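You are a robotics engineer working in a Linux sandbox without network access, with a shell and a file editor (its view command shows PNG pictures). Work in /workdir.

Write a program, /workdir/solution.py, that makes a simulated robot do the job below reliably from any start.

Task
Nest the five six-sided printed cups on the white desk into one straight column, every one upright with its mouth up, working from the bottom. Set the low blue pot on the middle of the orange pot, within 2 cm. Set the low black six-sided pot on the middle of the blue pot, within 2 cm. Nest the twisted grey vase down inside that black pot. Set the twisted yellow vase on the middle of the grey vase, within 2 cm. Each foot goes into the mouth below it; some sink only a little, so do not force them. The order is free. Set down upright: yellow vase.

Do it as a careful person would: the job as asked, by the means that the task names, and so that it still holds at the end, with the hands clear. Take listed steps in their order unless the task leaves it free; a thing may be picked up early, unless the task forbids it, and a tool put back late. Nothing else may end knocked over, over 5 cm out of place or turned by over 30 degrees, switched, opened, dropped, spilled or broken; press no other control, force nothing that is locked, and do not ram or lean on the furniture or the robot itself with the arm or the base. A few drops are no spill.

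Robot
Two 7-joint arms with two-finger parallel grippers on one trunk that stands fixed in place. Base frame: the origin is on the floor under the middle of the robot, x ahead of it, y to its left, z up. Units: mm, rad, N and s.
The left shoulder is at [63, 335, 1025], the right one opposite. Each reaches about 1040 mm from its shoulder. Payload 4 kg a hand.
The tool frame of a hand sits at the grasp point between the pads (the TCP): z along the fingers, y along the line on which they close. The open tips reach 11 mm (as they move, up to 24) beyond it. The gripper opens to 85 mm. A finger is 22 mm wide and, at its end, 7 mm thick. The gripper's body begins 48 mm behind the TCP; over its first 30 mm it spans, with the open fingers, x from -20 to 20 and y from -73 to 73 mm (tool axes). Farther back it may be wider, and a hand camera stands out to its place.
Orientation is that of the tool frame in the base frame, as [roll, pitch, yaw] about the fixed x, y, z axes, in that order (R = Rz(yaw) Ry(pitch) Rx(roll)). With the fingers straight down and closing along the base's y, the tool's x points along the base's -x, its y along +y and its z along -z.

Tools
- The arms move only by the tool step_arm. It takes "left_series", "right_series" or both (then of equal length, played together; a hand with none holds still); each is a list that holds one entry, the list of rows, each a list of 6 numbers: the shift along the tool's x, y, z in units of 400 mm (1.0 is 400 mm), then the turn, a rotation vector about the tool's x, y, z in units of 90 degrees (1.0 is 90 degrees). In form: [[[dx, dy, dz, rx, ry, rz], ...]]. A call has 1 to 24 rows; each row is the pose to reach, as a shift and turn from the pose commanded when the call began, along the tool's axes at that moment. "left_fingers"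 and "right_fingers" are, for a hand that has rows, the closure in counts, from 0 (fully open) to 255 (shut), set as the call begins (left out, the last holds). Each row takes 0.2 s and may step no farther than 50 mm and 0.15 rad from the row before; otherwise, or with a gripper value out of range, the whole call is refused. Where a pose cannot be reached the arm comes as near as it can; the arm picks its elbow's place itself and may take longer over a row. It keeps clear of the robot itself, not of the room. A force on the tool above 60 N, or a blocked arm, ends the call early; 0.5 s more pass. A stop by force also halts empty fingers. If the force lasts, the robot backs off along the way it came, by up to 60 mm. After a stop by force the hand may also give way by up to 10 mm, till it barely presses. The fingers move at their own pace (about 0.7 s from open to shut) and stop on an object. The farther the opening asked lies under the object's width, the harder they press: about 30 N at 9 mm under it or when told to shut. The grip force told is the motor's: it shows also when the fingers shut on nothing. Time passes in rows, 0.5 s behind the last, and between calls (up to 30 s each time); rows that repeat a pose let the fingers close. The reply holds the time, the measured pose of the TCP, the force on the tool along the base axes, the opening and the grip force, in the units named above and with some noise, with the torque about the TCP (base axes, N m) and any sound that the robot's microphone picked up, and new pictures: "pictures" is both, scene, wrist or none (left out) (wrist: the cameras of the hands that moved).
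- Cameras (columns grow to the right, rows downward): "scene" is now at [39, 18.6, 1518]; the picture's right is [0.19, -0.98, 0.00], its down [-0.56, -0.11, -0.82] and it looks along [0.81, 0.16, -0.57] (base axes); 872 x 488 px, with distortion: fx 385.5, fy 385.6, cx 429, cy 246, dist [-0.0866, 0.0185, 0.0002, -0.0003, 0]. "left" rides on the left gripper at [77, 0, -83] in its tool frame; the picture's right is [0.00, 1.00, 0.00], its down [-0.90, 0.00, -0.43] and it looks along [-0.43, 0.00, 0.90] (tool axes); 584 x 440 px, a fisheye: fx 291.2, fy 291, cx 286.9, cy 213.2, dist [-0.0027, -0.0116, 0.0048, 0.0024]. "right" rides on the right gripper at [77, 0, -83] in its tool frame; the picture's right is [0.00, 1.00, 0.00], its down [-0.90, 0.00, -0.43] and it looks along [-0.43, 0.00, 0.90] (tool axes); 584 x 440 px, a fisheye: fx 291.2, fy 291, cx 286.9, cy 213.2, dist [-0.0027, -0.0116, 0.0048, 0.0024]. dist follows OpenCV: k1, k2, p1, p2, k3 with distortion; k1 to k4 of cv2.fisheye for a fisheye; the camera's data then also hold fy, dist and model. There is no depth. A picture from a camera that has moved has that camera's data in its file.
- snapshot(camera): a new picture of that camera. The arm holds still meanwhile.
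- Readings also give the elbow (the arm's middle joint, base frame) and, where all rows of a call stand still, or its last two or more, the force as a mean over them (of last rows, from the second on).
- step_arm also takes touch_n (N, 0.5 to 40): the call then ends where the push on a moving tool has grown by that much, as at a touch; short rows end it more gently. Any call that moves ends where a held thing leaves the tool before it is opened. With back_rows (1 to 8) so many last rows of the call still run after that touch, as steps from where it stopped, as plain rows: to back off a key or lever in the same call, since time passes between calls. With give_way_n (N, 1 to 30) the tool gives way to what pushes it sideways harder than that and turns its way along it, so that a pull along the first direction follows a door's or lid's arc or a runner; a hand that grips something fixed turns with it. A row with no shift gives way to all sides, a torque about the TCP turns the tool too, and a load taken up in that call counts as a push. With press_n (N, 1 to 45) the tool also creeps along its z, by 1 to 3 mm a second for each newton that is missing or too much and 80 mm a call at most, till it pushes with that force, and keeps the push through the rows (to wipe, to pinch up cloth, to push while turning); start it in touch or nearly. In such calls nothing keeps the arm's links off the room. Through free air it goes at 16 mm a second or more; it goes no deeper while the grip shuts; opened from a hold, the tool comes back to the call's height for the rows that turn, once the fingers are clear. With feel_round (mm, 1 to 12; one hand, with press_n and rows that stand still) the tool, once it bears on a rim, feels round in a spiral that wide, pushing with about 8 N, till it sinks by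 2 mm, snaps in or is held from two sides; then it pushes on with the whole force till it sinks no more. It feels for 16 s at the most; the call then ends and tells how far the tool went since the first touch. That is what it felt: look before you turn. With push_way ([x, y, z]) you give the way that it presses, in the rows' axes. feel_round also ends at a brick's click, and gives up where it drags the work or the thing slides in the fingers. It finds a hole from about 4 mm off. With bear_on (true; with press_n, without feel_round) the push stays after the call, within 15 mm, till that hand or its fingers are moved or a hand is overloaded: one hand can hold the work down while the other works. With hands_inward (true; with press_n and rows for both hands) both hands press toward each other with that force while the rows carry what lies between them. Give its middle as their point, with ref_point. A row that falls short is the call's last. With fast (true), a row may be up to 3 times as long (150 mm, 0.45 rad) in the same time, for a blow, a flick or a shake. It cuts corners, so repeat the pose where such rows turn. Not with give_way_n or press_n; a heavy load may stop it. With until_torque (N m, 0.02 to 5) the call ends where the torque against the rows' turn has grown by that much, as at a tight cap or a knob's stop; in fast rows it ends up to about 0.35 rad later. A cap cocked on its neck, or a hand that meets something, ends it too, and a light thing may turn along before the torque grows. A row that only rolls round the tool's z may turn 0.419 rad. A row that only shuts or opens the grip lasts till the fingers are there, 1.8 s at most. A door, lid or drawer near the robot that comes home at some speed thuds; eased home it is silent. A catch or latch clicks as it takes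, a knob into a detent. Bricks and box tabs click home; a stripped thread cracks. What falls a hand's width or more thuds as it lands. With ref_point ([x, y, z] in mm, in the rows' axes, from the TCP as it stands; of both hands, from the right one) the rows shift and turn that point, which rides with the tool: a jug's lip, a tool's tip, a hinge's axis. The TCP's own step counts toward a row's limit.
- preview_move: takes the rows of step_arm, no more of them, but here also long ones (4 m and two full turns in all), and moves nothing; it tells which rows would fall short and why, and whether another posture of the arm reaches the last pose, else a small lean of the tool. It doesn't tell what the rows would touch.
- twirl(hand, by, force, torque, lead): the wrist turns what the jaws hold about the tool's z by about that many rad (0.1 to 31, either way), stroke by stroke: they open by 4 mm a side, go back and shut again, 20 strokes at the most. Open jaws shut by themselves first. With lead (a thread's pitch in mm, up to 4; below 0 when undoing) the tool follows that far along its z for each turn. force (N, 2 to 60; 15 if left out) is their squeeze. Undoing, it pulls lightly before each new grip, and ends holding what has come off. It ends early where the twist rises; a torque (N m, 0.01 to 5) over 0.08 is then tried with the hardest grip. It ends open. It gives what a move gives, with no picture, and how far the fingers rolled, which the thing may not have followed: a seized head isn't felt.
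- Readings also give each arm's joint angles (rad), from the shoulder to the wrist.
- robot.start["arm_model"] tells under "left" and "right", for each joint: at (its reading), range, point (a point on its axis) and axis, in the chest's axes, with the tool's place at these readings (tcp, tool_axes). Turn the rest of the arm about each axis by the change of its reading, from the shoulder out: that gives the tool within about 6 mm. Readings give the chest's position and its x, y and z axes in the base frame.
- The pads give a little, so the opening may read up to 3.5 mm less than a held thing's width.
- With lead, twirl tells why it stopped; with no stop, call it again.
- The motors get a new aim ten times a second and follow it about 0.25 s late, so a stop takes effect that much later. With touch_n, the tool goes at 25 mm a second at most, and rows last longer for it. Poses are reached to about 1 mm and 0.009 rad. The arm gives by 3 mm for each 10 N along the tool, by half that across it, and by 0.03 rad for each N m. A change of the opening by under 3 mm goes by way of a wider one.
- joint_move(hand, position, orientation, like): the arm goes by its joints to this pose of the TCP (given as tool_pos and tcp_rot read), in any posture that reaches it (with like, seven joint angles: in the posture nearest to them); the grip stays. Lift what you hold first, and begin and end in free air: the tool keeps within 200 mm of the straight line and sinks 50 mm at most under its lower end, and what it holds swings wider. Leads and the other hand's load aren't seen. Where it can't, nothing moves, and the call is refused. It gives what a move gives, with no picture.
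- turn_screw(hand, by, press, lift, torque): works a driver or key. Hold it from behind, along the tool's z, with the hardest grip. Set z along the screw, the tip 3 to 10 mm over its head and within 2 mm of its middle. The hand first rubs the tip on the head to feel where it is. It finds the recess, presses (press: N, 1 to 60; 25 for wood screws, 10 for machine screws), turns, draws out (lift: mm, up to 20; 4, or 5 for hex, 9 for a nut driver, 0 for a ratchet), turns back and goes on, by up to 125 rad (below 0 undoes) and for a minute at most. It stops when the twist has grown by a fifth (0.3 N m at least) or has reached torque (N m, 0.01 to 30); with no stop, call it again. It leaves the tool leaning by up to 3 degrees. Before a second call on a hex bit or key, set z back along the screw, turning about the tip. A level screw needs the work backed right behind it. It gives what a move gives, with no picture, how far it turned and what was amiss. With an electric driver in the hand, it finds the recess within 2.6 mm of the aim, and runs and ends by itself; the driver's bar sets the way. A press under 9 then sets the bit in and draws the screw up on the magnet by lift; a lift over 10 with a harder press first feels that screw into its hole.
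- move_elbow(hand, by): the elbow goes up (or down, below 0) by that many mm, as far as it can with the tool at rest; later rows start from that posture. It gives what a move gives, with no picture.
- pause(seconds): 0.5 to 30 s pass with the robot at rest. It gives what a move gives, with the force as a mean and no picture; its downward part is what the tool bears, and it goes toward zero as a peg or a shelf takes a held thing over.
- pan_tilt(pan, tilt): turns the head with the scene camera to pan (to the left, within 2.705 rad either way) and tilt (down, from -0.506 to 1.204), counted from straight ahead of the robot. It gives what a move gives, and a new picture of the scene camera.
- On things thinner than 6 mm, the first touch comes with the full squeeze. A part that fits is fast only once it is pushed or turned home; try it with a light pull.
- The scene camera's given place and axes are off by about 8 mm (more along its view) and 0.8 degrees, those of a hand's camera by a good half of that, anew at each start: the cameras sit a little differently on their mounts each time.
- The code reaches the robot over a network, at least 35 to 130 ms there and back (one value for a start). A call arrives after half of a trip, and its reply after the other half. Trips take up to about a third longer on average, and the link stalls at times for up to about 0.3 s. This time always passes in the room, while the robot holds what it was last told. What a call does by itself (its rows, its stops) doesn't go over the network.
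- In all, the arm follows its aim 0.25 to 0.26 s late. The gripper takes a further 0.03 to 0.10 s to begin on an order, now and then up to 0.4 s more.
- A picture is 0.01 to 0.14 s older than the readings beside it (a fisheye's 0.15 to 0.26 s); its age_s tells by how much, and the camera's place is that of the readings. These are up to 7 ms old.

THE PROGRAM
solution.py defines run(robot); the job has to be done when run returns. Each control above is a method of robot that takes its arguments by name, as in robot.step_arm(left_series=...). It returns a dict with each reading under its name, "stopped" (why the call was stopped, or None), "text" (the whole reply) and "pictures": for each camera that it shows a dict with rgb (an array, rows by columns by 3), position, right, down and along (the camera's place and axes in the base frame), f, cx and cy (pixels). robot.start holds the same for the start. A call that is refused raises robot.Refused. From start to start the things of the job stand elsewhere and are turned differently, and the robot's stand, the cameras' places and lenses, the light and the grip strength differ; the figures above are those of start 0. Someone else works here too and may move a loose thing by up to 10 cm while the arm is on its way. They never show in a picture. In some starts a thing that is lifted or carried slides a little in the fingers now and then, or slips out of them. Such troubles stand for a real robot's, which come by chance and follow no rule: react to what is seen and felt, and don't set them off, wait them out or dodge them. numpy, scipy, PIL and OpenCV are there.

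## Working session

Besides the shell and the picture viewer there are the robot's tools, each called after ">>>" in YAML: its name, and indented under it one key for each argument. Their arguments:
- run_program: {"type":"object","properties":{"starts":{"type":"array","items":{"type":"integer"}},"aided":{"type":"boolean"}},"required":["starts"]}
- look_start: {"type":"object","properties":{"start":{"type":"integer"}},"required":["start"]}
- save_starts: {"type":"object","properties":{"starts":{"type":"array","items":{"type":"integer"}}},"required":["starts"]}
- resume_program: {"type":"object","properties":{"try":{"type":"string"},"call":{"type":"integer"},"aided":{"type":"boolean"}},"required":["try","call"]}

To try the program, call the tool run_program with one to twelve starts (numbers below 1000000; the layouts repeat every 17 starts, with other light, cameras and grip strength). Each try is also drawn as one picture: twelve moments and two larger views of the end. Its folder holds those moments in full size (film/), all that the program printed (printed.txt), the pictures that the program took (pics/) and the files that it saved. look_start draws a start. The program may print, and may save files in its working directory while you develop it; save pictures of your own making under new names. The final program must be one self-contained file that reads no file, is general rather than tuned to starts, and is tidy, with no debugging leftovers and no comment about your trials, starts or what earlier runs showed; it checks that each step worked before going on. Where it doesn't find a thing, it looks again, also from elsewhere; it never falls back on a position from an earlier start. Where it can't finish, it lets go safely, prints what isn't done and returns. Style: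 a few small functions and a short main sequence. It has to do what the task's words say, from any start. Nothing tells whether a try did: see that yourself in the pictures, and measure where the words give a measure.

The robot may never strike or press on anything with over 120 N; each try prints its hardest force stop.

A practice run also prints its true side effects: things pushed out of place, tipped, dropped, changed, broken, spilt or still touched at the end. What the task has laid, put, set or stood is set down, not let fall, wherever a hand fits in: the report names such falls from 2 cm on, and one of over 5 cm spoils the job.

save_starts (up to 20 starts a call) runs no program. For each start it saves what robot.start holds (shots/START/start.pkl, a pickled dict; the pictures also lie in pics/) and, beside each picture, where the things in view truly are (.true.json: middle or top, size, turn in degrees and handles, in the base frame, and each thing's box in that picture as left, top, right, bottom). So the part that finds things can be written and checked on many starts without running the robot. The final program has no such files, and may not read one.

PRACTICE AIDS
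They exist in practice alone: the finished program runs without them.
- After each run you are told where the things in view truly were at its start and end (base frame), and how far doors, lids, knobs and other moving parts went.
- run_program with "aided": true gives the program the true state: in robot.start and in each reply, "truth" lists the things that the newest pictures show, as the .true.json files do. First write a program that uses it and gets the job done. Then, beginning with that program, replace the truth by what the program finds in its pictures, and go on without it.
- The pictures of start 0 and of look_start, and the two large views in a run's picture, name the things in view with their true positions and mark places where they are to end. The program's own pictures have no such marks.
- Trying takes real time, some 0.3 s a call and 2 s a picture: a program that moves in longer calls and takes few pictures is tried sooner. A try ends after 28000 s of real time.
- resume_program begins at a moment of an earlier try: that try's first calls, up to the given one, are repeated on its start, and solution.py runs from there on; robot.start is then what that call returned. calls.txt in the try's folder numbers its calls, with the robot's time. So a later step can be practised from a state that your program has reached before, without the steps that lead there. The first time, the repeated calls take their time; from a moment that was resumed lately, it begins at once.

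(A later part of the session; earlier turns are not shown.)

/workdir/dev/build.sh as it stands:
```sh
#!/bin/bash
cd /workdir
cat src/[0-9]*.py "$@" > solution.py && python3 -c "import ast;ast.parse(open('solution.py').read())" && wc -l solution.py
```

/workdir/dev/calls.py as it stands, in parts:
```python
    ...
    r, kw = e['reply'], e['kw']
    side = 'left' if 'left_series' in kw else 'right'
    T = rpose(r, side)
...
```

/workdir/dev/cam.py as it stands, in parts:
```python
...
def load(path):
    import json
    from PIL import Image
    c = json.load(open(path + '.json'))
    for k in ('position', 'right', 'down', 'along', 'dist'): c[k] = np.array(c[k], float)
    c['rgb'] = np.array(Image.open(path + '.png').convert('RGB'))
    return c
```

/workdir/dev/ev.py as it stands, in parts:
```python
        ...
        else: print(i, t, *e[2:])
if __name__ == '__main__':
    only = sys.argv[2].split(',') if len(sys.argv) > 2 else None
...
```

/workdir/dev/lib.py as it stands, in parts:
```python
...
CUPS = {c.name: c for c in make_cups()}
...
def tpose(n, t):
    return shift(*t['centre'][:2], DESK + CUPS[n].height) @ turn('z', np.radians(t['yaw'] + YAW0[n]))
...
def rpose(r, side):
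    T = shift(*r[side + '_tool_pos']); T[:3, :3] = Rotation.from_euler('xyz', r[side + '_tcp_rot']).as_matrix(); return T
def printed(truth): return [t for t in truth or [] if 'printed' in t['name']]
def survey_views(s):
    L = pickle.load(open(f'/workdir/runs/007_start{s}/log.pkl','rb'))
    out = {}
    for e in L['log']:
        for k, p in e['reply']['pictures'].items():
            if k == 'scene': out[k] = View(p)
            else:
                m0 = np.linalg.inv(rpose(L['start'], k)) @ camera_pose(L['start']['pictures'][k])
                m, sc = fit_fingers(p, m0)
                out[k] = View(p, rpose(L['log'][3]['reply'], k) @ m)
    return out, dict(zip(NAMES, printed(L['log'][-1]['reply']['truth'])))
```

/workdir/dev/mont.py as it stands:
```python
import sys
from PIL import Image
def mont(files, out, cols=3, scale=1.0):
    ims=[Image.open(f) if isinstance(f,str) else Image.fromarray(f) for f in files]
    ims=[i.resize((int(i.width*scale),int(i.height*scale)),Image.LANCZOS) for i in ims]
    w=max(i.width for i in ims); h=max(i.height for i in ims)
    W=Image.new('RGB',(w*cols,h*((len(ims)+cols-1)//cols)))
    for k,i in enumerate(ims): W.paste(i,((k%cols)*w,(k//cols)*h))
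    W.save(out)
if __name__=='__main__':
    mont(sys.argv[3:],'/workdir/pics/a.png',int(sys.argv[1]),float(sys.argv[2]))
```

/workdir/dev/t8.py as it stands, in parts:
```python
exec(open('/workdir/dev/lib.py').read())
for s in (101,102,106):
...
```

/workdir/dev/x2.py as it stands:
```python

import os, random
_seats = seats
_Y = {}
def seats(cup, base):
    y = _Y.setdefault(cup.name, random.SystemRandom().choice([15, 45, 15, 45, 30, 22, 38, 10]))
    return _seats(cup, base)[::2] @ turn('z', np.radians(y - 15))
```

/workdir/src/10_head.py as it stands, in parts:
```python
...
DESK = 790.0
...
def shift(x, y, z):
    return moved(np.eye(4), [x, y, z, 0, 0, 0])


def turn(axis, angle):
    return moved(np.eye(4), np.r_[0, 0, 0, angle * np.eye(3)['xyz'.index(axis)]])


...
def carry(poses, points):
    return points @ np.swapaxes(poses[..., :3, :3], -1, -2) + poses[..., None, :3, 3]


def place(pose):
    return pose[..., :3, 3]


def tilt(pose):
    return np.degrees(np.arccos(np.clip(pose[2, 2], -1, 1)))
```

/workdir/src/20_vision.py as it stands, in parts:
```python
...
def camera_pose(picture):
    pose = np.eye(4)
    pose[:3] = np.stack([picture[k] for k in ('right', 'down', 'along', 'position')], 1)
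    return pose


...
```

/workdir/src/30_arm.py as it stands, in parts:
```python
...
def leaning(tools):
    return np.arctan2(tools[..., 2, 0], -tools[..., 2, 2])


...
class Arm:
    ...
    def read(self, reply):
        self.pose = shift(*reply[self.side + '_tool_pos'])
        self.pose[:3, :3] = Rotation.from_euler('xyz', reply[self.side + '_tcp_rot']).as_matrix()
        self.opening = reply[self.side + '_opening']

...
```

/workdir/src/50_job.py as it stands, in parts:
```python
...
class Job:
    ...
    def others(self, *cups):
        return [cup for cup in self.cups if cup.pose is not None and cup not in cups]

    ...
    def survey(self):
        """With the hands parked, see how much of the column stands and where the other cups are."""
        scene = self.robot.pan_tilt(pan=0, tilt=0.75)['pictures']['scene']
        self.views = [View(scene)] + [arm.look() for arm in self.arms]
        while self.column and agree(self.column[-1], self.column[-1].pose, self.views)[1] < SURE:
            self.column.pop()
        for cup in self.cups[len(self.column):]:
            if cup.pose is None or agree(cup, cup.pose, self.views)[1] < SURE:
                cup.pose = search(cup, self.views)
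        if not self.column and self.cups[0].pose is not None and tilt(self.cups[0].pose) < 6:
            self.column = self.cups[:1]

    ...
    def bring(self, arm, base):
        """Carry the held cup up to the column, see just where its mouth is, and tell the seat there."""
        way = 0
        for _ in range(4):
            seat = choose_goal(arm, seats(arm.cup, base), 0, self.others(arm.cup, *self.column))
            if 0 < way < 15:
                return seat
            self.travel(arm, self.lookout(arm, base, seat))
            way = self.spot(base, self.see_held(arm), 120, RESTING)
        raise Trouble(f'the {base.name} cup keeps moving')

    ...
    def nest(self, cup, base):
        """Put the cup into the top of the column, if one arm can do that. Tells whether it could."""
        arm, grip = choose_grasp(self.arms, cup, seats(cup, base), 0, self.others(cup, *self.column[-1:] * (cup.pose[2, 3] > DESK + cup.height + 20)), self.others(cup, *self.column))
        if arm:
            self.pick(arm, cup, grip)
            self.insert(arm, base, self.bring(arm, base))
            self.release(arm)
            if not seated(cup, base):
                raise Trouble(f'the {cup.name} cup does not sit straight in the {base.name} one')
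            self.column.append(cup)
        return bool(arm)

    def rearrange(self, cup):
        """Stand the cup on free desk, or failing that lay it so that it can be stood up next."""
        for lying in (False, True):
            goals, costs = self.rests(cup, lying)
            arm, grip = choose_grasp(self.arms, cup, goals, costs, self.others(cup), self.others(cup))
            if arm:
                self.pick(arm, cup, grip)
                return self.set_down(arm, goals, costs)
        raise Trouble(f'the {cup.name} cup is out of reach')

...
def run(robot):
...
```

```bash
cd /workdir && python3 - <<'EOF'
p='/workdir/src/50_job.py'; s=open(p).read()
s=s.replace("self.others(cup, *self.column[-1:] * (cup.pose[2, 3] > DESK + cup.height + 20)), self.others","self.others(cup), self.others")
open(p,'w').write(s)
EOF
cat > dev/mock.py <<'EOF'
"""Kinematic stand-in for the robot: checks control flow and planning only."""
exec(open('/workdir/dev/lib.py').read())
LAY = pickle.load(open('/workdir/dev/layouts.pkl','rb'))
START = pickle.load(open('/workdir/shots/0/start.pkl','rb'))
class Refused(Exception): pass
class Mock:
    Refused = Refused
    def __init__(s, truth):
        s.start, s.truth = START, truth
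        s.T = {k: rpose(START, k) for k in ('left','right')}; s.open = dict(left=85., right=85.); s.held = {}
        s.calls = 0; s.notes = []; s.worst = 0; s.tight = 99
    def reply(s, stopped=None):
        r = dict(stopped=stopped, pictures={k: dict(START['pictures'][k], side=k) for k in START['pictures']})
        for k, T in s.T.items():
            r[k+'_tool_pos'] = place(T).tolist(); r[k+'_tcp_rot'] = Rotation.from_matrix(T[:3,:3]).as_euler('xyz').tolist(); r[k+'_opening'] = s.open[k]; r[k+'_force'] = [0,0,0]
        return r
    def snapshot(s, camera): return s.reply()
    def pan_tilt(s, pan, tilt): return s.reply()
    def support(s, n):
        c, P = CUPS[n], s.truth[n]
        low = carry(P, c.outline)[:, 2].min()
        for m, Q in s.truth.items():
            if m != n and np.linalg.norm((place(Q) - place(P))[:2]) < 10 and Q[2,3] < P[2,3] and tilt(P) < 2: return low - (Q[2,3] - c.sink[1] + 1)
        return low - DESK
    def step_arm(s, touch_n=None, **kw):
        s.calls += 1
        k = 'left' if 'left_series' in kw else 'right'
        rows = np.array(kw[k+'_series'][0]); assert 1 <= len(rows) <= 24 and np.isfinite(rows).all()
        f = kw.get(k+'_fingers')
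        if f == 255:
            s.open[k] = 0
            for n, P in s.truth.items():
                q = carry(np.linalg.inv(P), place(s.T[k])[None])[0]
                if np.hypot(*q[:2]) < 6 and -CUPS[n].height < q[2] < 5 and (k not in s.held or q[2] > -20):
                    s.held[k] = n, np.linalg.inv(s.T[k]) @ P; s.open[k] = 2*CUPS[n].mouth; s.notes.append(f"{k[0]}:{n[:3]} t{tilt(P):.0f} L{np.degrees(leaning(s.T[k])):.0f}")
        if f == 0:
            if k in s.held: s.notes.append(f">t{tilt(s.truth[s.held[k][0]]):.0f} L{np.degrees(leaning(s.T[k])):.0f}"); assert s.support(s.held[k][0]) < 6, s.support(s.held[k][0])
            s.open[k] = 85.; s.held.pop(k, None)
        T0 = s.T[k]
        for r in rows:
            D = np.eye(4); D[:3,3] = r[:3]*400; D[:3,:3] = Rotation.from_rotvec(r[3:]*np.pi/2).as_matrix()
            T = T0 @ D
            assert np.linalg.norm(place(T)-place(s.T[k])) <= 50 and Rotation.from_matrix(T[:3,:3] @ s.T[k][:3,:3].T).magnitude() <= 0.15
            s.T[k] = T
            st = np.linalg.norm(place(T) - 309.5*T[:3,2] - [63, 335 if k=='left' else -335, 1025]); s.worst = max(s.worst, st)
            if k in s.held:
                n, H = s.held[k]; s.truth[n] = T @ H
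                if touch_n and s.support(n) < 0: return s.reply('touch')
        return s.reply()
def fake_find(cup, view, poses, spread):
    P = M.truth[cup.name]
    if not len(poses): return None, 0
    ok = (np.linalg.norm(place(poses) - place(P), axis=1) < 12) & (poses[:, :3, 2] @ P[:3, 2] > 0.9)
    return (P.copy(), 0.7) if ok.any() else (None, 0.0)
find = fake_find
def search(cup, views): return M.truth[cup.name].copy()
def fit_fingers(picture, mount): return mount, 0.9
class View:
    def __init__(s, picture, pose=None): s.pose = camera_pose(picture) if pose is None else pose
    def project(s, p): return p
    def colour(s, p, name):
        x, y = p[..., 0], p[..., 1]
        return ((x > 560) & (y < 480) & ~((x > 810) & (y < -160)) & (x < 960)).astype(float)
def go(truth, label):
    global M
    M = Mock(truth); t0 = time.time(); run(M)
    z = [M.truth[n] for n in CUPS]
    ok = all(np.linalg.norm((place(a)-place(b))[:2]) < 5 and a[2,3] < b[2,3] and tilt(b) < 3 for a, b in zip(z, z[1:]))
    print(label, 'OK' if ok else 'FAIL', M.calls, f'st{M.worst:.0f} {time.time()-t0:.0f}s', ' '.join(M.notes) if not ok or len(sys.argv) > 3 else len(M.notes)//2)
    return ok
if __name__ == '__main__':
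    rng = np.random.default_rng(1)
    for i in range(int(sys.argv[2])):
        T = LAY[i % 17]
        truth = {n: tpose(n, T[n]) for n in CUPS}
        label = str(i)
        if sys.argv[1] != 'plain':
            n = list(CUPS)[1 + i % 4]; c = CUPS[n]
            while True:
                xy = np.array(T['orange']['centre'][:2]) + rng.uniform([-170, -250], [40, 250])
                if xy[0] > 590 and all(np.linalg.norm(xy - T[m]['centre'][:2]) > 95 for m in CUPS if m != n): break
            h = rng.uniform(-np.pi, np.pi)
            truth[n] = shift(*xy, 0) @ turn('z', h) @ (c.lying if sys.argv[1] == 'lying' else c.upturned) @ turn('z', rng.uniform(0, 6))
            label += f' {n} {xy.round()} h{np.degrees(h):.0f}'
        go(truth, label)
EOF
python3 dev/mock.py plain 4; python3 dev/mock.py lying 10 v
```

```text
the orange cup keeps moving
the orange cup keeps moving
the orange cup keeps moving
the orange cup keeps moving
the orange cup keeps moving
the orange cup keeps moving
the orange cup keeps moving
the orange cup keeps moving
the orange cup keeps moving
the orange cup keeps moving
0 FAIL 149 st572 2s r:blu t0 L35 >t0 L35 r:blu t0 L35 >t0 L35 r:blu t0 L35 >t0 L35 r:blu t0 L35 >t0 L35 r:blu t0 L35 >t0 L35 r:blu t0 L35 >t0 L35 r:blu t0 L35 >t0 L35 r:blu t0 L35 >t0 L35 r:blu t0 L35 >t0 L35 r:blu t0 L35
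the orange cup keeps moving
the orange cup keeps moving
the orange cup keeps moving
the orange cup keeps moving
the orange cup keeps moving
the orange cup keeps moving
the orange cup keeps moving
the orange cup keeps moving
the orange cup keeps moving
the orange cup keeps moving
1 FAIL 149 st664 3s l:blu t0 L45 >t0 L45 r:blu t0 L35 >t0 L35 r:blu t0 L35 >t0 L35 r:blu t0 L35 >t0 L35 r:blu t0 L35 >t0 L35 r:blu t0 L35 >t0 L35 r:blu t0 L35 >t0 L35 r:blu t0 L35 >t0 L35 r:blu t0 L35 >t0 L35 r:blu t0 L35
the orange cup keeps moving
the orange cup keeps moving
the orange cup keeps moving
the orange cup keeps moving
the orange cup keeps moving
the orange cup keeps moving
the orange cup keeps moving
the orange cup keeps moving
the orange cup keeps moving
the orange cup keeps moving
2 FAIL 149 st675 2s r:blu t0 L35 >t0 L35 r:blu t0 L35 >t0 L35 r:blu t0 L35 >t0 L35 r:blu t0 L35 >t0 L35 r:blu t0 L35 >t0 L35 r:blu t0 L35 >t0 L35 r:blu t0 L35 >t0 L35 r:blu t0 L35 >t0 L35 r:blu t0 L35 >t0 L35 r:blu t0 L35
the orange cup keeps moving
the orange cup keeps moving
the orange cup keeps moving
the orange cup keeps moving
the orange cup keeps moving
the orange cup keeps moving
the orange cup keeps moving
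the orange cup keeps moving
the orange cup keeps moving
the orange cup keeps moving
3 FAIL 149 st633 2s l:blu t0 L25 >t0 L25 l:blu t0 L35 >t0 L35 l:blu t0 L35 >t0 L35 l:blu t0 L35 >t0 L35 l:blu t0 L35 >t0 L35 l:blu t0 L35 >t0 L35 l:blu t0 L35 >t0 L35 l:blu t0 L35 >t0 L35 l:blu t0 L35 >t0 L35 l:blu t0 L35
the orange cup keeps moving
the orange cup keeps moving
the orange cup keeps moving
the orange cup keeps moving
the orange cup keeps moving
the orange cup keeps moving
the orange cup keeps moving
the orange cup keeps moving
the orange cup keeps moving
0 blue [654. 150.] h-68 FAIL 145 st696 2s l:blu t81 L-6 >t0 L75 r:blu t0 L35 >t0 L35 r:blu t0 L35 >t0 L35 r:blu t0 L35 >t0 L35 r:blu t0 L35 >t0 L35 r:blu t0 L35 >t0 L35 r:blu t0 L35 >t0 L35 r:blu t0 L35 >t0 L35 r:blu t0 L35 >t0 L35 r:blu t0 L35
the orange cup keeps moving
the orange cup keeps moving
the orange cup keeps moving
the orange cup keeps moving
the orange cup keeps moving
the orange cup keeps moving
the orange cup keeps moving
the orange cup keeps moving
the orange cup keeps moving
the orange cup keeps moving
1 black [ 686. -416.] h91 FAIL 149 st664 3s l:blu t0 L45 >t0 L45 r:blu t0 L35 >t0 L35 r:blu t0 L35 >t0 L35 r:blu t0 L35 >t0 L35 r:blu t0 L35 >t0 L35 r:blu t0 L35 >t0 L35 r:blu t0 L35 >t0 L35 r:blu t0 L35 >t0 L35 r:blu t0 L35 >t0 L35 r:blu t0 L35
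the orange cup keeps moving
the orange cup keeps moving
the orange cup keeps moving
the orange cup keeps moving
the orange cup keeps moving
the orange cup keeps moving
the orange cup keeps moving
the orange cup keeps moving
the orange cup keeps moving
the orange cup keeps moving
2 grey [ 638. -170.] h-5 FAIL 149 st647 3s r:blu t0 L35 >t0 L35 r:blu t0 L35 >t0 L35 r:blu t0 L35 >t0 L35 r:blu t0 L35 >t0 L35 r:blu t0 L35 >t0 L35 r:blu t0 L35 >t0 L35 r:blu t0 L35 >t0 L35 r:blu t0 L35 >t0 L35 r:blu t0 L35 >t0 L35 r:blu t0 L35
the orange cup keeps moving
the orange cup keeps moving
the orange cup keeps moving
the orange cup keeps moving
the orange cup keeps moving
the orange cup keeps moving
the orange cup keeps moving
the orange cup keeps moving
the orange cup keeps moving
the orange cup keeps moving
3 yellow [618. 117.] h15 FAIL 149 st633 2s l:blu t0 L25 >t0 L25 l:blu t0 L35 >t0 L35 l:blu t0 L35 >t0 L35 l:blu t0 L35 >t0 L35 l:blu t0 L35 >t0 L35 r:blu t0 L35 >t0 L35 r:blu t0 L35 >t0 L35 r:blu t0 L35 >t0 L35 r:blu t0 L35 >t0 L35 r:blu t0 L35
the orange cup keeps moving
the orange cup keeps moving
the orange cup keeps moving
the orange cup keeps moving
the orange cup keeps moving
the orange cup keeps moving
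the orange cup keeps moving
the orange cup keeps moving
the orange cup keeps moving
4 blue [664.  25.] h41 FAIL 145 st728 3s l:blu t81 L-6 >t0 L75 r:blu t0 L35 >t0 L35 r:blu t0 L35 >t0 L35 r:blu t0 L35 >t0 L35 r:blu t0 L35 >t0 L35 r:blu t0 L35 >t0 L35 r:blu t0 L35 >t0 L35 r:blu t0 L35 >t0 L35 r:blu t0 L35 >t0 L35 r:blu t0 L35
the orange cup keeps moving
the orange cup keeps moving
the orange cup keeps moving
the orange cup keeps moving
the orange cup keeps moving
the orange cup keeps moving
the orange cup keeps moving
the orange cup keeps moving
the orange cup keeps moving
the orange cup keeps moving
5 black [ 603. -115.] h122 FAIL 149 st572 2s l:blu t0 L35 >t0 L35 l:blu t0 L35 >t0 L35 l:blu t0 L35 >t0 L35 l:blu t0 L35 >t0 L35 l:blu t0 L35 >t0 L35 l:blu t0 L35 >t0 L35 l:blu t0 L35 >t0 L35 l:blu t0 L35 >t0 L35 l:blu t0 L35 >t0 L35 l:blu t0 L35
the orange cup keeps moving
the orange cup keeps moving
the orange cup keeps moving
the orange cup keeps moving
the orange cup keeps moving
the orange cup keeps moving
the orange cup keeps moving
the orange cup keeps moving
the orange cup keeps moving
the orange cup keeps moving
6 grey [ 895. -122.] h-103 FAIL 149 st572 2s r:blu t0 L55 >t0 L55 r:blu t0 L55 >t0 L55 r:blu t0 L55 >t0 L55 r:blu t0 L55 >t0 L55 r:blu t0 L55 >t0 L55 r:blu t0 L55 >t0 L55 r:blu t0 L55 >t0 L55 r:blu t0 L55 >t0 L55 r:blu t0 L55 >t0 L55 r:blu t0 L55
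the orange cup keeps moving
the orange cup keeps moving
the orange cup keeps moving
the orange cup keeps moving
the orange cup keeps moving
the orange cup keeps moving
the orange cup keeps moving
the orange cup keeps moving
the orange cup keeps moving
the orange cup keeps moving
7 yellow [817. 208.] h-126 FAIL 149 st572 3s r:blu t0 L35 >t0 L35 r:blu t0 L35 >t0 L35 r:blu t0 L35 >t0 L35 r:blu t0 L35 >t0 L35 r:blu t0 L35 >t0 L35 r:blu t0 L35 >t0 L35 r:blu t0 L35 >t0 L35 r:blu t0 L35 >t0 L35 r:blu t0 L35 >t0 L35 r:blu t0 L35
the orange cup keeps moving
the orange cup keeps moving
the orange cup keeps moving
the orange cup keeps moving
the orange cup keeps moving
the orange cup keeps moving
the orange cup keeps moving
the orange cup keeps moving
the orange cup keeps moving
8 blue [ 615. -436.] h62 FAIL 145 st629 2s r:blu t81 L-6 >t0 L75 r:blu t0 L35 >t0 L35 r:blu t0 L35 >t0 L35 r:blu t0 L35 >t0 L35 r:blu t0 L35 >t0 L35 r:blu t0 L35 >t0 L35 r:blu t0 L35 >t0 L35 r:blu t0 L35 >t0 L35 r:blu t0 L35 >t0 L35 r:blu t0 L35
the orange cup keeps moving
the orange cup keeps moving
the orange cup keeps moving
the orange cup keeps moving
the orange cup keeps moving
the orange cup keeps moving
the orange cup keeps moving
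the orange cup keeps moving
the orange cup keeps moving
the orange cup keeps moving
9 black [ 816. -252.] h97 FAIL 149 st582 2s r:blu t0 L35 >t0 L35 r:blu t0 L35 >t0 L35 r:blu t0 L35 >t0 L35 r:blu t0 L35 >t0 L35 r:blu t0 L35 >t0 L35 r:blu t0 L35 >t0 L35 r:blu t0 L35 >t0 L35 r:blu t0 L35 >t0 L35 r:blu t0 L35 >t0 L35 r:blu t0 L35
```

```bash
cd /workdir && sed -i 's/        way = 0$/        way = np.inf/; s/if 0 < way < 15:/if way < 15:/' src/50_job.py && python3 - <<'EOF'
p='/workdir/dev/mock.py'; s=open(p).read()
s=s.replace("M = Mock(truth); t0 = time.time(); run(M)\n","M = Mock(truth); t0 = time.time()\n    import io, contextlib\n    buf = io.StringIO()\n    with contextlib.redirect_stdout(buf): run(M)\n    label += ' ' + ';'.join(sorted(set(buf.getvalue().splitlines())))\n")
s=s.replace("' '.join(M.notes) if not ok or len(sys.argv) > 3 else len(M.notes)//2","' '.join(a + b for a, b in zip(M.notes[::2], M.notes[1::2]) if ' t0 ' not in a)[:150], len(M.notes)//2")
open(p,'w').write(s)
EOF
python3 dev/mock.py plain 3; python3 dev/mock.py lying 24; python3 dev/mock.py up 6; dev/build.sh dev/x2.py dev/proxy.py
```

```text
722 solution.pyTraceback (most recent call last):
  File "/workdir/dev/mock.py", line 89, in <module>
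    go(truth, label)
    ~~^^^^^^^^^^^^^^
  File "/workdir/dev/mock.py", line 69, in go
    with contextlib.redirect_stdout(buf): run(M)
                                          ~~~^^^
  File "<string>", line 663, in run
  File "<string>", line 649, in advance
  File "<string>", line 629, in nest
  File "<string>", line 599, in release
  File "<string>", line 359, in fingers
  File "<string>", line 331, in play
  File "/workdir/dev/mock.py", line 37, in step_arm
    if k in s.held: s.notes.append(f">t{tilt(s.truth[s.held[k][0]]):.0f} L{np.degrees(leaning(s.T[k])):.0f}"); assert s.support(s.held[k][0]) < 6, s.support(s.held[k][0])
                                                                                                                      ^^^^^^^^^^^^^^^^^^^^^^^^^^^
AssertionError: 39.49166666666588
Traceback (most recent call last):
  File "/workdir/dev/mock.py", line 89, in <module>
    go(truth, label)
    ~~^^^^^^^^^^^^^^
  File "/workdir/dev/mock.py", line 69, in go
    with contextlib.redirect_stdout(buf): run(M)
                                          ~~~^^^
  File "<string>", line 663, in run
  File "<string>", line 649, in advance
  File "<string>", line 629, in nest
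  File "<string>", line 599, in release
  File "<string>", line 359, in fingers
  File "<string>", line 331, in play
  File "/workdir/dev/mock.py", line 37, in step_arm
    if k in s.held: s.notes.append(f">t{tilt(s.truth[s.held[k][0]]):.0f} L{np.degrees(leaning(s.T[k])):.0f}"); assert s.support(s.held[k][0]) < 6, s.support(s.held[k][0])
                                                                                                                      ^^^^^^^^^^^^^^^^^^^^^^^^^^^
AssertionError: 39.491666666666674
Traceback (most recent call last):
  File "/workdir/dev/mock.py", line 89, in <module>
    go(truth, label)
    ~~^^^^^^^^^^^^^^
  File "/workdir/dev/mock.py", line 69, in go
    with contextlib.redirect_stdout(buf): run(M)
                                          ~~~^^^
  File "<string>", line 663, in run
  File "<string>", line 649, in advance
  File "<string>", line 629, in nest
  File "<string>", line 599, in release
  File "<string>", line 359, in fingers
  File "<string>", line 331, in play
  File "/workdir/dev/mock.py", line 37, in step_arm
    if k in s.held: s.notes.append(f">t{tilt(s.truth[s.held[k][0]]):.0f} L{np.degrees(leaning(s.T[k])):.0f}"); assert s.support(s.held[k][0]) < 6, s.support(s.held[k][0])
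                                                                                                                      ^^^^^^^^^^^^^^^^^^^^^^^^^^^
AssertionError: 39.49166666666622
```

```bash
cd /workdir && python3 - <<'EOF'
p='/workdir/dev/mock.py'; s=open(p).read()
s=s.replace("for m, Q in s.truth.items():\n            if m != n and np","for m, Q in list(s.truth.items())[::-1]:\n            if m != n and np")
open(p,'w').write(s)
EOF
(python3 dev/mock.py plain 3; python3 dev/mock.py lying 24; python3 dev/mock.py up 6) 2>&1 | tail -40
```

```text
0  OK 57 st662 1s  4
1  OK 57 st676 1s  4
2  OK 57 st648 1s  4
0 blue [654. 150.] h-68  OK 68 st696 1s l:blu t81 L-6>t0 L75 5
1 black [ 686. -416.] h91  OK 68 st676 1s r:bla t81 L-6>t0 L75 5
2 grey [ 638. -170.] h-5  OK 68 st713 1s r:gre t84 L-9>t0 L75 5
3 yellow [618. 117.] h15  OK 68 st736 1s l:yel t86 L-11>t0 L75 5
4 blue [664.  25.] h41  OK 68 st728 1s l:blu t81 L-6>t0 L75 5
5 black [ 603. -115.] h122  OK 69 st659 1s r:bla t81 L-6>t0 L75 5
6 grey [ 895. -122.] h-103 the grey cup is out of reach FAIL 31 st660 2s  2
7 yellow [817. 208.] h-126  OK 70 st694 1s l:yel t86 L71>t0 L-15 5
8 blue [ 615. -436.] h62  OK 68 st667 1s r:blu t81 L-6>t0 L75 5
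9 black [ 816. -252.] h97  OK 79 st787 1s r:bla t81 L4>t81 L4 r:bla t81 L-6>t0 L75 6
10 grey [ 621. -230.] h69  OK 80 st681 1s r:gre t84 L41>t84 L41 r:gre t84 L-9>t0 L75 6
11 yellow [ 672. -319.] h-86  OK 68 st672 1s r:yel t86 L-11>t0 L75 5
12 blue [ 612. -315.] h179  OK 69 st696 1s l:blu t81 L76>t0 L-5 5
13 black [ 626. -173.] h89  OK 79 st665 1s r:bla t81 L34>t81 L34 r:bla t81 L-6>t0 L75 6
14 grey [741. -15.] h126  OK 79 st746 1s l:gre t84 L9>t84 L9 r:gre t84 L-9>t0 L75 6
15 yellow [638.  26.] h37  OK 69 st757 1s l:yel t86 L-11>t0 L75 5
16 blue [629. 176.] h14  OK 68 st677 1s l:blu t81 L-6>t0 L75 5
17 black [ 631. -231.] h63  OK 68 st662 1s r:bla t81 L-6>t0 L75 5
18 grey [604.  46.] h-124  OK 68 st676 1s l:gre t84 L-9>t0 L75 5
19 yellow [680.  88.] h62  OK 68 st730 1s l:yel t86 L-11>t0 L75 5
20 blue [ 592. -217.] h-41  OK 68 st655 1s r:blu t81 L-6>t0 L75 5
21 black [ 663. -238.] h-36  OK 68 st688 1s r:bla t81 L-6>t0 L75 5
22 grey [ 685. -244.] h-48  OK 68 st713 1s r:gre t84 L-9>t0 L75 5
23 yellow [ 854. -240.] h-155  OK 69 st687 1s r:yel t86 L71>t0 L-15 5
0 blue [654. 150.] h-68  OK 79 st690 1s l:blu t180 L-25>t81 L74 l:blu t81 L-6>t0 L75 6
1 black [ 686. -416.] h91  OK 80 st696 1s r:bla t180 L-25>t81 L74 r:bla t81 L-6>t0 L75 6
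2 grey [ 638. -170.] h-5  OK 80 st687 1s r:gre t180 L-25>t84 L71 r:gre t84 L-9>t0 L75 6
3 yellow [618. 117.] h15  OK 80 st734 1s l:yel t180 L-25>t86 L69 l:yel t86 L-11>t0 L75 6
4 blue [664.  25.] h41  OK 79 st684 1s l:blu t180 L75>t81 L-24 l:blu t81 L-6>t0 L75 6
5 black [ 603. -115.] h122  OK 79 st710 1s r:bla t180 L-25>t81 L74 r:bla t81 L-6>t0 L75 6
```

>>> run_program:
  starts: [201,202,203,204]
  aided: true

```text
start 201: the program ran to its end; ended at 193 s after 90 calls; force stops 0; side effects: g printed pot tipped; picture: runs/012_start201/film.png
truly, at the start (base frame, mm): printed pot middle [874.0, 134.0, 817.0], turned 30.0 degrees; printed pot middle [701.0, 104.0, 817.0], turned 166.0 degrees; printed pot middle [703.0, -398.0, 817.0], turned 125.0 degrees; printed vase middle [743.0, 269.0, 829.0], turned 139.0 degrees; printed vase middle [888.0, 1.0, 843.0], turned 19.0 degrees
truly, at the end (base frame, mm): printed pot middle [702.0, 104.0, 862.0], turned 1.0 degrees; printed pot middle [702.0, 103.0, 817.0], turned 166.0 degrees; printed pot middle [830.0, -490.0, 824.0], turned -73.0 degrees; printed vase middle [743.0, 269.0, 829.0], turned 139.0 degrees; printed vase middle [888.0, 1.0, 843.0], turned 19.0 degrees
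the black cup is not where it was
the right arm stopped: stopped in row 9 (right hand): the held thing left the tool; the commanded pose is now the measured one
the black cup is not where it was
the black cup is not where it was
the black cup is not where it was
the black cup is not where it was
the black cup is not where it was
the black cup is not where it was
the black cup is not where it was

start 202: the program ran to its end; ended at 256 s after 137 calls; force stops 0; side effects: none; picture: runs/012_start202/film.png
truly, at the start (base frame, mm): printed pot middle [770.0, -31.0, 817.0], turned -3.0 degrees; printed pot middle [627.0, -90.0, 817.0], turned -68.0 degrees; printed pot middle [625.0, -257.0, 817.0], turned -172.0 degrees; printed vase middle [670.0, 263.0, 829.0], turned -72.0 degrees; printed vase middle [710.0, 113.0, 843.0], turned 134.0 degrees
truly, at the end (base frame, mm): printed pot middle [625.0, -91.0, 862.0], turned -23.0 degrees; printed pot middle [625.0, -91.0, 817.0], turned -68.0 degrees; printed pot middle [624.0, -91.0, 913.0], turned -172.0 degrees; printed vase middle [623.0, -91.0, 928.0], turned -67.0 degrees; printed vase middle [622.0, -91.0, 1005.0], turned 134.0 degrees
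the grey cup is not where it was
the grey cup is not where it was

start 203: the program ran to its end; ended at 296 s after 151 calls; force stops 0; side effects: none; picture: runs/012_start203/film.png
truly, at the start (base frame, mm): printed pot middle [661.0, 36.0, 817.0], turned 130.0 degrees; printed pot middle [783.0, -55.0, 817.0], turned -152.0 degrees; printed pot middle [745.0, -264.0, 817.0], turned -92.0 degrees; printed vase middle [768.0, 271.0, 829.0], turned -99.0 degrees; printed vase middle [815.0, 59.0, 843.0], turned -168.0 degrees
truly, at the end (base frame, mm): printed pot middle [813.0, -38.0, 869.0], turned 122.0 degrees; printed pot middle [812.0, -38.0, 817.0], turned -151.0 degrees; printed pot middle [814.0, -38.0, 913.0], turned -73.0 degrees; printed vase middle [814.0, -38.0, 928.0], turned -117.0 degrees; printed vase middle [816.0, -38.0, 1003.0], turned -128.0 degrees
the blue cup does not sit straight in the orange one
the blue cup does not sit straight in the orange one
the black cup is out of reach
the black cup is out of reach
the black cup is out of reach
the black cup is out of reach

start 204: the program ran to its end; ended at 179 s after 96 calls; force stops 0; side effects: none; picture: runs/012_start204/film.png
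truly, at the start (base frame, mm): printed pot middle [650.0, 21.0, 817.0], turned 30.0 degrees; printed pot middle [794.0, -74.0, 817.0], turned -33.0 degrees; printed pot middle [674.0, -270.0, 817.0], turned 1.0 degrees; printed vase middle [735.0, 294.0, 829.0], turned 18.0 degrees; printed vase middle [783.0, 83.0, 843.0], turned 21.0 degrees
truly, at the end (base frame, mm): printed pot middle [793.0, -72.0, 862.0], turned 42.0 degrees; printed pot middle [793.0, -72.0, 817.0], turned -33.0 degrees; printed pot middle [794.0, -72.0, 906.0], turned -3.0 degrees; printed vase middle [794.0, -73.0, 921.0], turned -18.0 degrees; printed vase middle [794.0, -73.0, 1000.0], turned 37.0 degrees
```

```bash
cd /workdir && python3 dev/ev.py 012 insert | cut -c1-120; python3 dev/ev.py 012_start201 | tail -32 | head -22| cut -c1-150;  python3 dev/ev.py 012_start202 | grep -B3 -A1 trouble| cut -c1-150; python3 dev/ev.py 012_start203 | grep -v "see_held\|pick" | cut -c1-150
```

```text
== /workdir/runs/012_start201 90 calls
22 49.4 INSERT blue rel15 left sunk 9.5 off [ 0.6 -0.7] F[0.2, 0.5, 1.0] touch
== /workdir/runs/012_start202 137 calls
22 55.8 INSERT blue rel45 left sunk 9.5 off [ 0.2 -0.6] F[-0.4, 0.6, 0.3] touch
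45 96.1 INSERT black rel30 left sunk 3.7 off [-1.  -0.8] F[0.2, 0.5, 1.3] touch
108 206.7 INSERT grey rel38 left sunk 49.5 off [-0.3 -0.1] F[0.1, -0.5, 0.7] touch
130 247.9 INSERT yellow rel15 right sunk 16.8 off [-1.9  0.4] F[0.2, -0.3, 0.0] touch
== /workdir/runs/012_start203 151 calls
22 55.0 INSERT blue rel30 right sunk -0.5 off [-1.2 -0.6] F[0.2, -0.6, 0.2] touch
44 93.7 INSERT blue rel30 right sunk 0.2 off [-1.8 -1.4] F[-0.3, 0.8, 0.9] touch
68 134.8 INSERT blue rel30 right sunk 1.8 off [-0.1  0.1] F[-0.6, -0.1, 0.5] touch
90 174.4 INSERT black rel45 right sunk 10.1 off [-0.2 -0.7] F[0.3, -0.8, 0.9] touch
113 217.3 INSERT grey rel22 left sunk 49.9 off [-0.2 -0.2] F[-0.2, 0.4, 1.2] touch
135 260.5 INSERT yellow rel45 left sunk 19.6 off [-0.5  0.7] F[0.2, 0.6, -0.3] touch
== /workdir/runs/012_start204 96 calls
22 49.1 INSERT blue rel15 right sunk 9.1 off [-0.1  0.3] F[0.5, 1.0, 0.7] touch
44 85.5 INSERT black rel15 right sunk 9.7 off [-0.1  0.1] F[-0.2, 0.6, 0.2] touch
67 128.4 INSERT grey rel45 left sunk 52.7 off [-0.4  0.3] F[-0.7, 0.4, 1.4] touch
89 169.9 INSERT yellow rel10 right sunk 13.3 off [0.6 0.3] F[0.7, 0.6, 0.8] touch
22 49.4 INSERT blue rel15 left sunk 9.5 off [ 0.6 -0.7] F[0.2, 0.5, 1.0] touch
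25 52.3 release blue s0.87 d[-0.   0.4  0.1] tilt0.3 err [-1.2  0.4  0.6] tt1
29 57.8 survey col 2 ora[700, 105, 845] blu[701, 105, 890] bla[706, -396, 845] gre[742, 271, 868] yel[886, 5, 896]
31 62.6 pick black s0.61 d[-2.3 -1.8 -0. ] tilt0.0 err [0.8 0.6 0.3] tt0
33 65.1 trouble the black cup is not where it was
33 65.1 pick black none
37 69.4 survey col 2 ora[700, 105, 845] blu[701, 105, 890] bla[750, -444, 845] gre[742, 271, 868] yel[886, 5, 896]
39 83.2 pick black s0.58 d[-2.2 -1.9 -0. ] tilt0.0 err [0.5 1.1 0.4] tt0
41 85.6 pick black s0.83 d[-1.5 -0.6  0.9] tilt0.9 err [-0.6  0.6  1.3] tt0
46 91.9 see_held black s0.77 d[-0.1  0.7  0. ] tilt1.0 err [-0.6  0.3  1.5] tt0
47 94.9 trouble the right arm stopped: stopped in row 9 (right hand): the held thing left the tool; the commanded pose is now the measured one
52 101.3 survey col 2 ora[700, 105, 845] blu[701, 105, 890] bla[626, -54, 827]t70 gre[742, 271, 868] yel[886, 5, 896]
54 118.8 trouble the black cup is not where it was
54 118.8 pick black none
58 124.4 survey col 2 ora[700, 105, 845] blu[701, 105, 890] bla[626, -54, 827]t70 gre[742, 271, 868] yel[886, 5, 896]
60 131.3 trouble the black cup is not where it was
60 131.3 pick black none
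64 136.8 survey col 2 ora[700, 105, 845] blu[701, 105, 890] bla[626, -54, 827]t70 gre[742, 271, 868] yel[886, 5, 896]
66 143.9 trouble the black cup is not where it was
66 143.9 pick black none
70 149.4 survey col 2 ora[700, 105, 845] blu[701, 105, 890] bla[626, -54, 827]t70 gre[742, 271, 868] yel[886, 5, 896]
72 156.3 trouble the black cup is not where it was
54 110.9 pick grey s0.62 d[-0.  0.  0.] tilt0.0 err [-1.3  1.   0. ] tt0
56 113.4 pick grey s0.70 d[-0.9 -1.4 -0.1] tilt0.3 err [-2.4 -0.5 -0.1] tt0
61 119.7 see_held grey s0.62 d[ 1.  -0.5  0.8] tilt0.3 err [-0.5 -0.2  0.2] tt0
63 124.2 trouble the grey cup is not where it was
63 124.2 see_held grey s0.32 d[-0.5  0.2  0.1] tilt0.4 err [-1.1  0.7  0.3] tt1
--
74 145.4 pick grey s0.67 d[-0.2 -0.5  0. ] tilt0.2 err [-1.8  0.1  0.3] tt0
76 147.9 pick grey s0.75 d[-0.2  0.1 -0.1] tilt0.3 err [-2.1  0.2  0.2] tt0
81 154.4 see_held grey s0.58 d[0.8 0.6 0.3] tilt0.2 err [-1.5  0.6  0.5] tt0
83 159.7 trouble the grey cup is not where it was
83 159.7 see_held grey s0.32 d[-0.1 -0.   0.1] tilt0.4 err [-1.3  0.4  0.2] tt0
== /workdir/runs/012_start203 151 calls
7 14.3 survey col 1 ora[788, -47, 845] blu[666, 29, 845] bla[748, -260, 845] gre[773, 268, 868] yel[823, 51, 896]
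18 45.8 bring orange s0.76 d[-5.  -7.3 -0. ] tilt0.0 err [0.1 0.2 0.3] tt0
22 55.0 INSERT blue rel30 right sunk -0.5 off [-1.2 -0.6] F[0.2, -0.6, 0.2] touch
25 58.0 release blue s0.37 d[-16.2  -7.5 -13.1] tilt23.0 err [-1.1 -1.6 -2.4] tt33
25 58.0 trouble the blue cup does not sit straight in the orange one
29 64.1 survey col 1 ora[783, -55, 845] blu[766, -63, 887]t23 bla[748, -260, 845] gre[773, 268, 868] yel[823, 51, 896]
40 84.6 bring orange s0.78 d[-3.5 -1.   0. ] tilt0.0 err [0.7 0.2 0.3] tt0
44 93.7 INSERT blue rel30 right sunk 0.2 off [-1.8 -1.4] F[-0.3, 0.8, 0.9] touch
47 96.8 release blue s0.80 d[-6.7 -3.4 -3. ] tilt14.3 err [0.  0.8 0.7] tt14
47 96.8 trouble the blue cup does not sit straight in the orange one
51 103.0 survey col 1 ora[780, -56, 845] blu[771, -61, 896]t14 bla[748, -260, 845] gre[773, 268, 868] yel[823, 51, 896]
62 123.2 bring orange s0.62 d[32.4 18.4 -0. ] tilt0.0 err [0.1 0.6 0.3] tt0
64 125.7 bring orange s0.75 d[-0.3 -0.2 -0. ] tilt0.0 err [-0.2  0.4  0.3] tt0
68 134.8 INSERT blue rel30 right sunk 1.8 off [-0.1  0.1] F[-0.6, -0.1, 0.5] touch
71 137.9 release blue s0.75 d[ 0.3  0.5 -0.4] tilt0.3 err [-0.1 -0.1  0.9] tt1
75 144.2 survey col 2 ora[812, -38, 845] blu[812, -37, 897] bla[748, -260, 845] gre[773, 268, 868] yel[823, 51, 896]
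86 163.9 bring blue s0.81 d[ 0.3  0.  -0. ] tilt0.3 err [ 0.1 -0.   0.9] tt1
90 174.4 INSERT black rel45 right sunk 10.1 off [-0.2 -0.7] F[0.3, -0.8, 0.9] touch
93 177.5 release black s0.70 d[ 0.3  0.2 -0.2] tilt0.3 err [-0.6 -0.4  0.2] tt1
97 183.7 survey col 3 ora[812, -38, 845] blu[812, -37, 897] bla[812, -38, 942] gre[773, 268, 868] yel[823, 51, 896]
108 203.7 bring black s0.49 d[ 0.8  0.1 -0. ] tilt0.3 err [ 0.2 -0.2  0.2] tt1
113 217.3 INSERT grey rel22 left sunk 49.9 off [-0.2 -0.2] F[-0.2, 0.4, 1.2] touch
116 220.6 release grey s0.72 d[ 0.7 -0.1 -0.1] tilt0.0 err [-0.3 -0.7 -0.4] tt1
120 227.0 survey col 4 ora[812, -38, 845] blu[812, -37, 897] bla[813, -37, 942] gre[814, -38, 970] yel[823, 51, 896]
131 247.1 bring grey s0.55 d[ 1.5 -0.8  0. ] tilt0.0 err [ 1.2 -1.4 -0.4] tt1
135 260.5 INSERT yellow rel45 left sunk 19.6 off [-0.5  0.7] F[0.2, 0.6, -0.3] touch
138 263.6 release yellow s0.78 d[ 1.   0.2 -0.1] tilt0.3 err [-0.4  0.2 -0.1] tt1
142 270.1 survey col 2 ora[812, -38, 845] blu[812, -37, 897] bla[840, 392, 827]t74 gre[897, 240, 821]t52 yelNone
142 270.1 trouble the black cup is out of reach
145 288.4 survey col 2 ora[812, -38, 845] blu[812, -37, 897] bla[840, 392, 827]t74 gre[897, 240, 821]t52 yelNone
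145 288.4 trouble the black cup is out of reach
148 291.9 survey col 2 ora[812, -38, 845] blu[812, -37, 897] bla[840, 392, 827]t74 gre[897, 240, 821]t52 yelNone
148 291.9 trouble the black cup is out of reach
151 295.4 survey col 2 ora[812, -38, 845] blu[812, -37, 897] bla[840, 392, 827]t74 gre[897, 240, 821]t52 yelNone
151 295.4 trouble the black cup is out of reach
```

```bash
cd /workdir && cat >> dev/lib.py <<'EOF'
def load(pattern):
    return pickle.load(open(sorted(glob.glob('/workdir/runs/' + pattern + '*'))[-1] + '/log.pkl', 'rb'))
def pics(L, lo, hi):
    return [p['rgb'] for e in L['log'][lo-1:hi] for p in e['reply']['pictures'].values()]
EOF
python3 - <<'EOF'
exec(open('/workdir/dev/lib.py').read())
A = load('012_start201'); B = load('012_start203')
ims = pics(A, 50, 52) + pics(B, 140, 142) 
ims = [i[:, 140:724] if i.shape[1] > 600 else i for i in ims]
ims += pics(B, 55, 62)[-3:]
mont(ims, 'pics/a.png', 3, 0.95)
EOF
```

```text
(no output)
```

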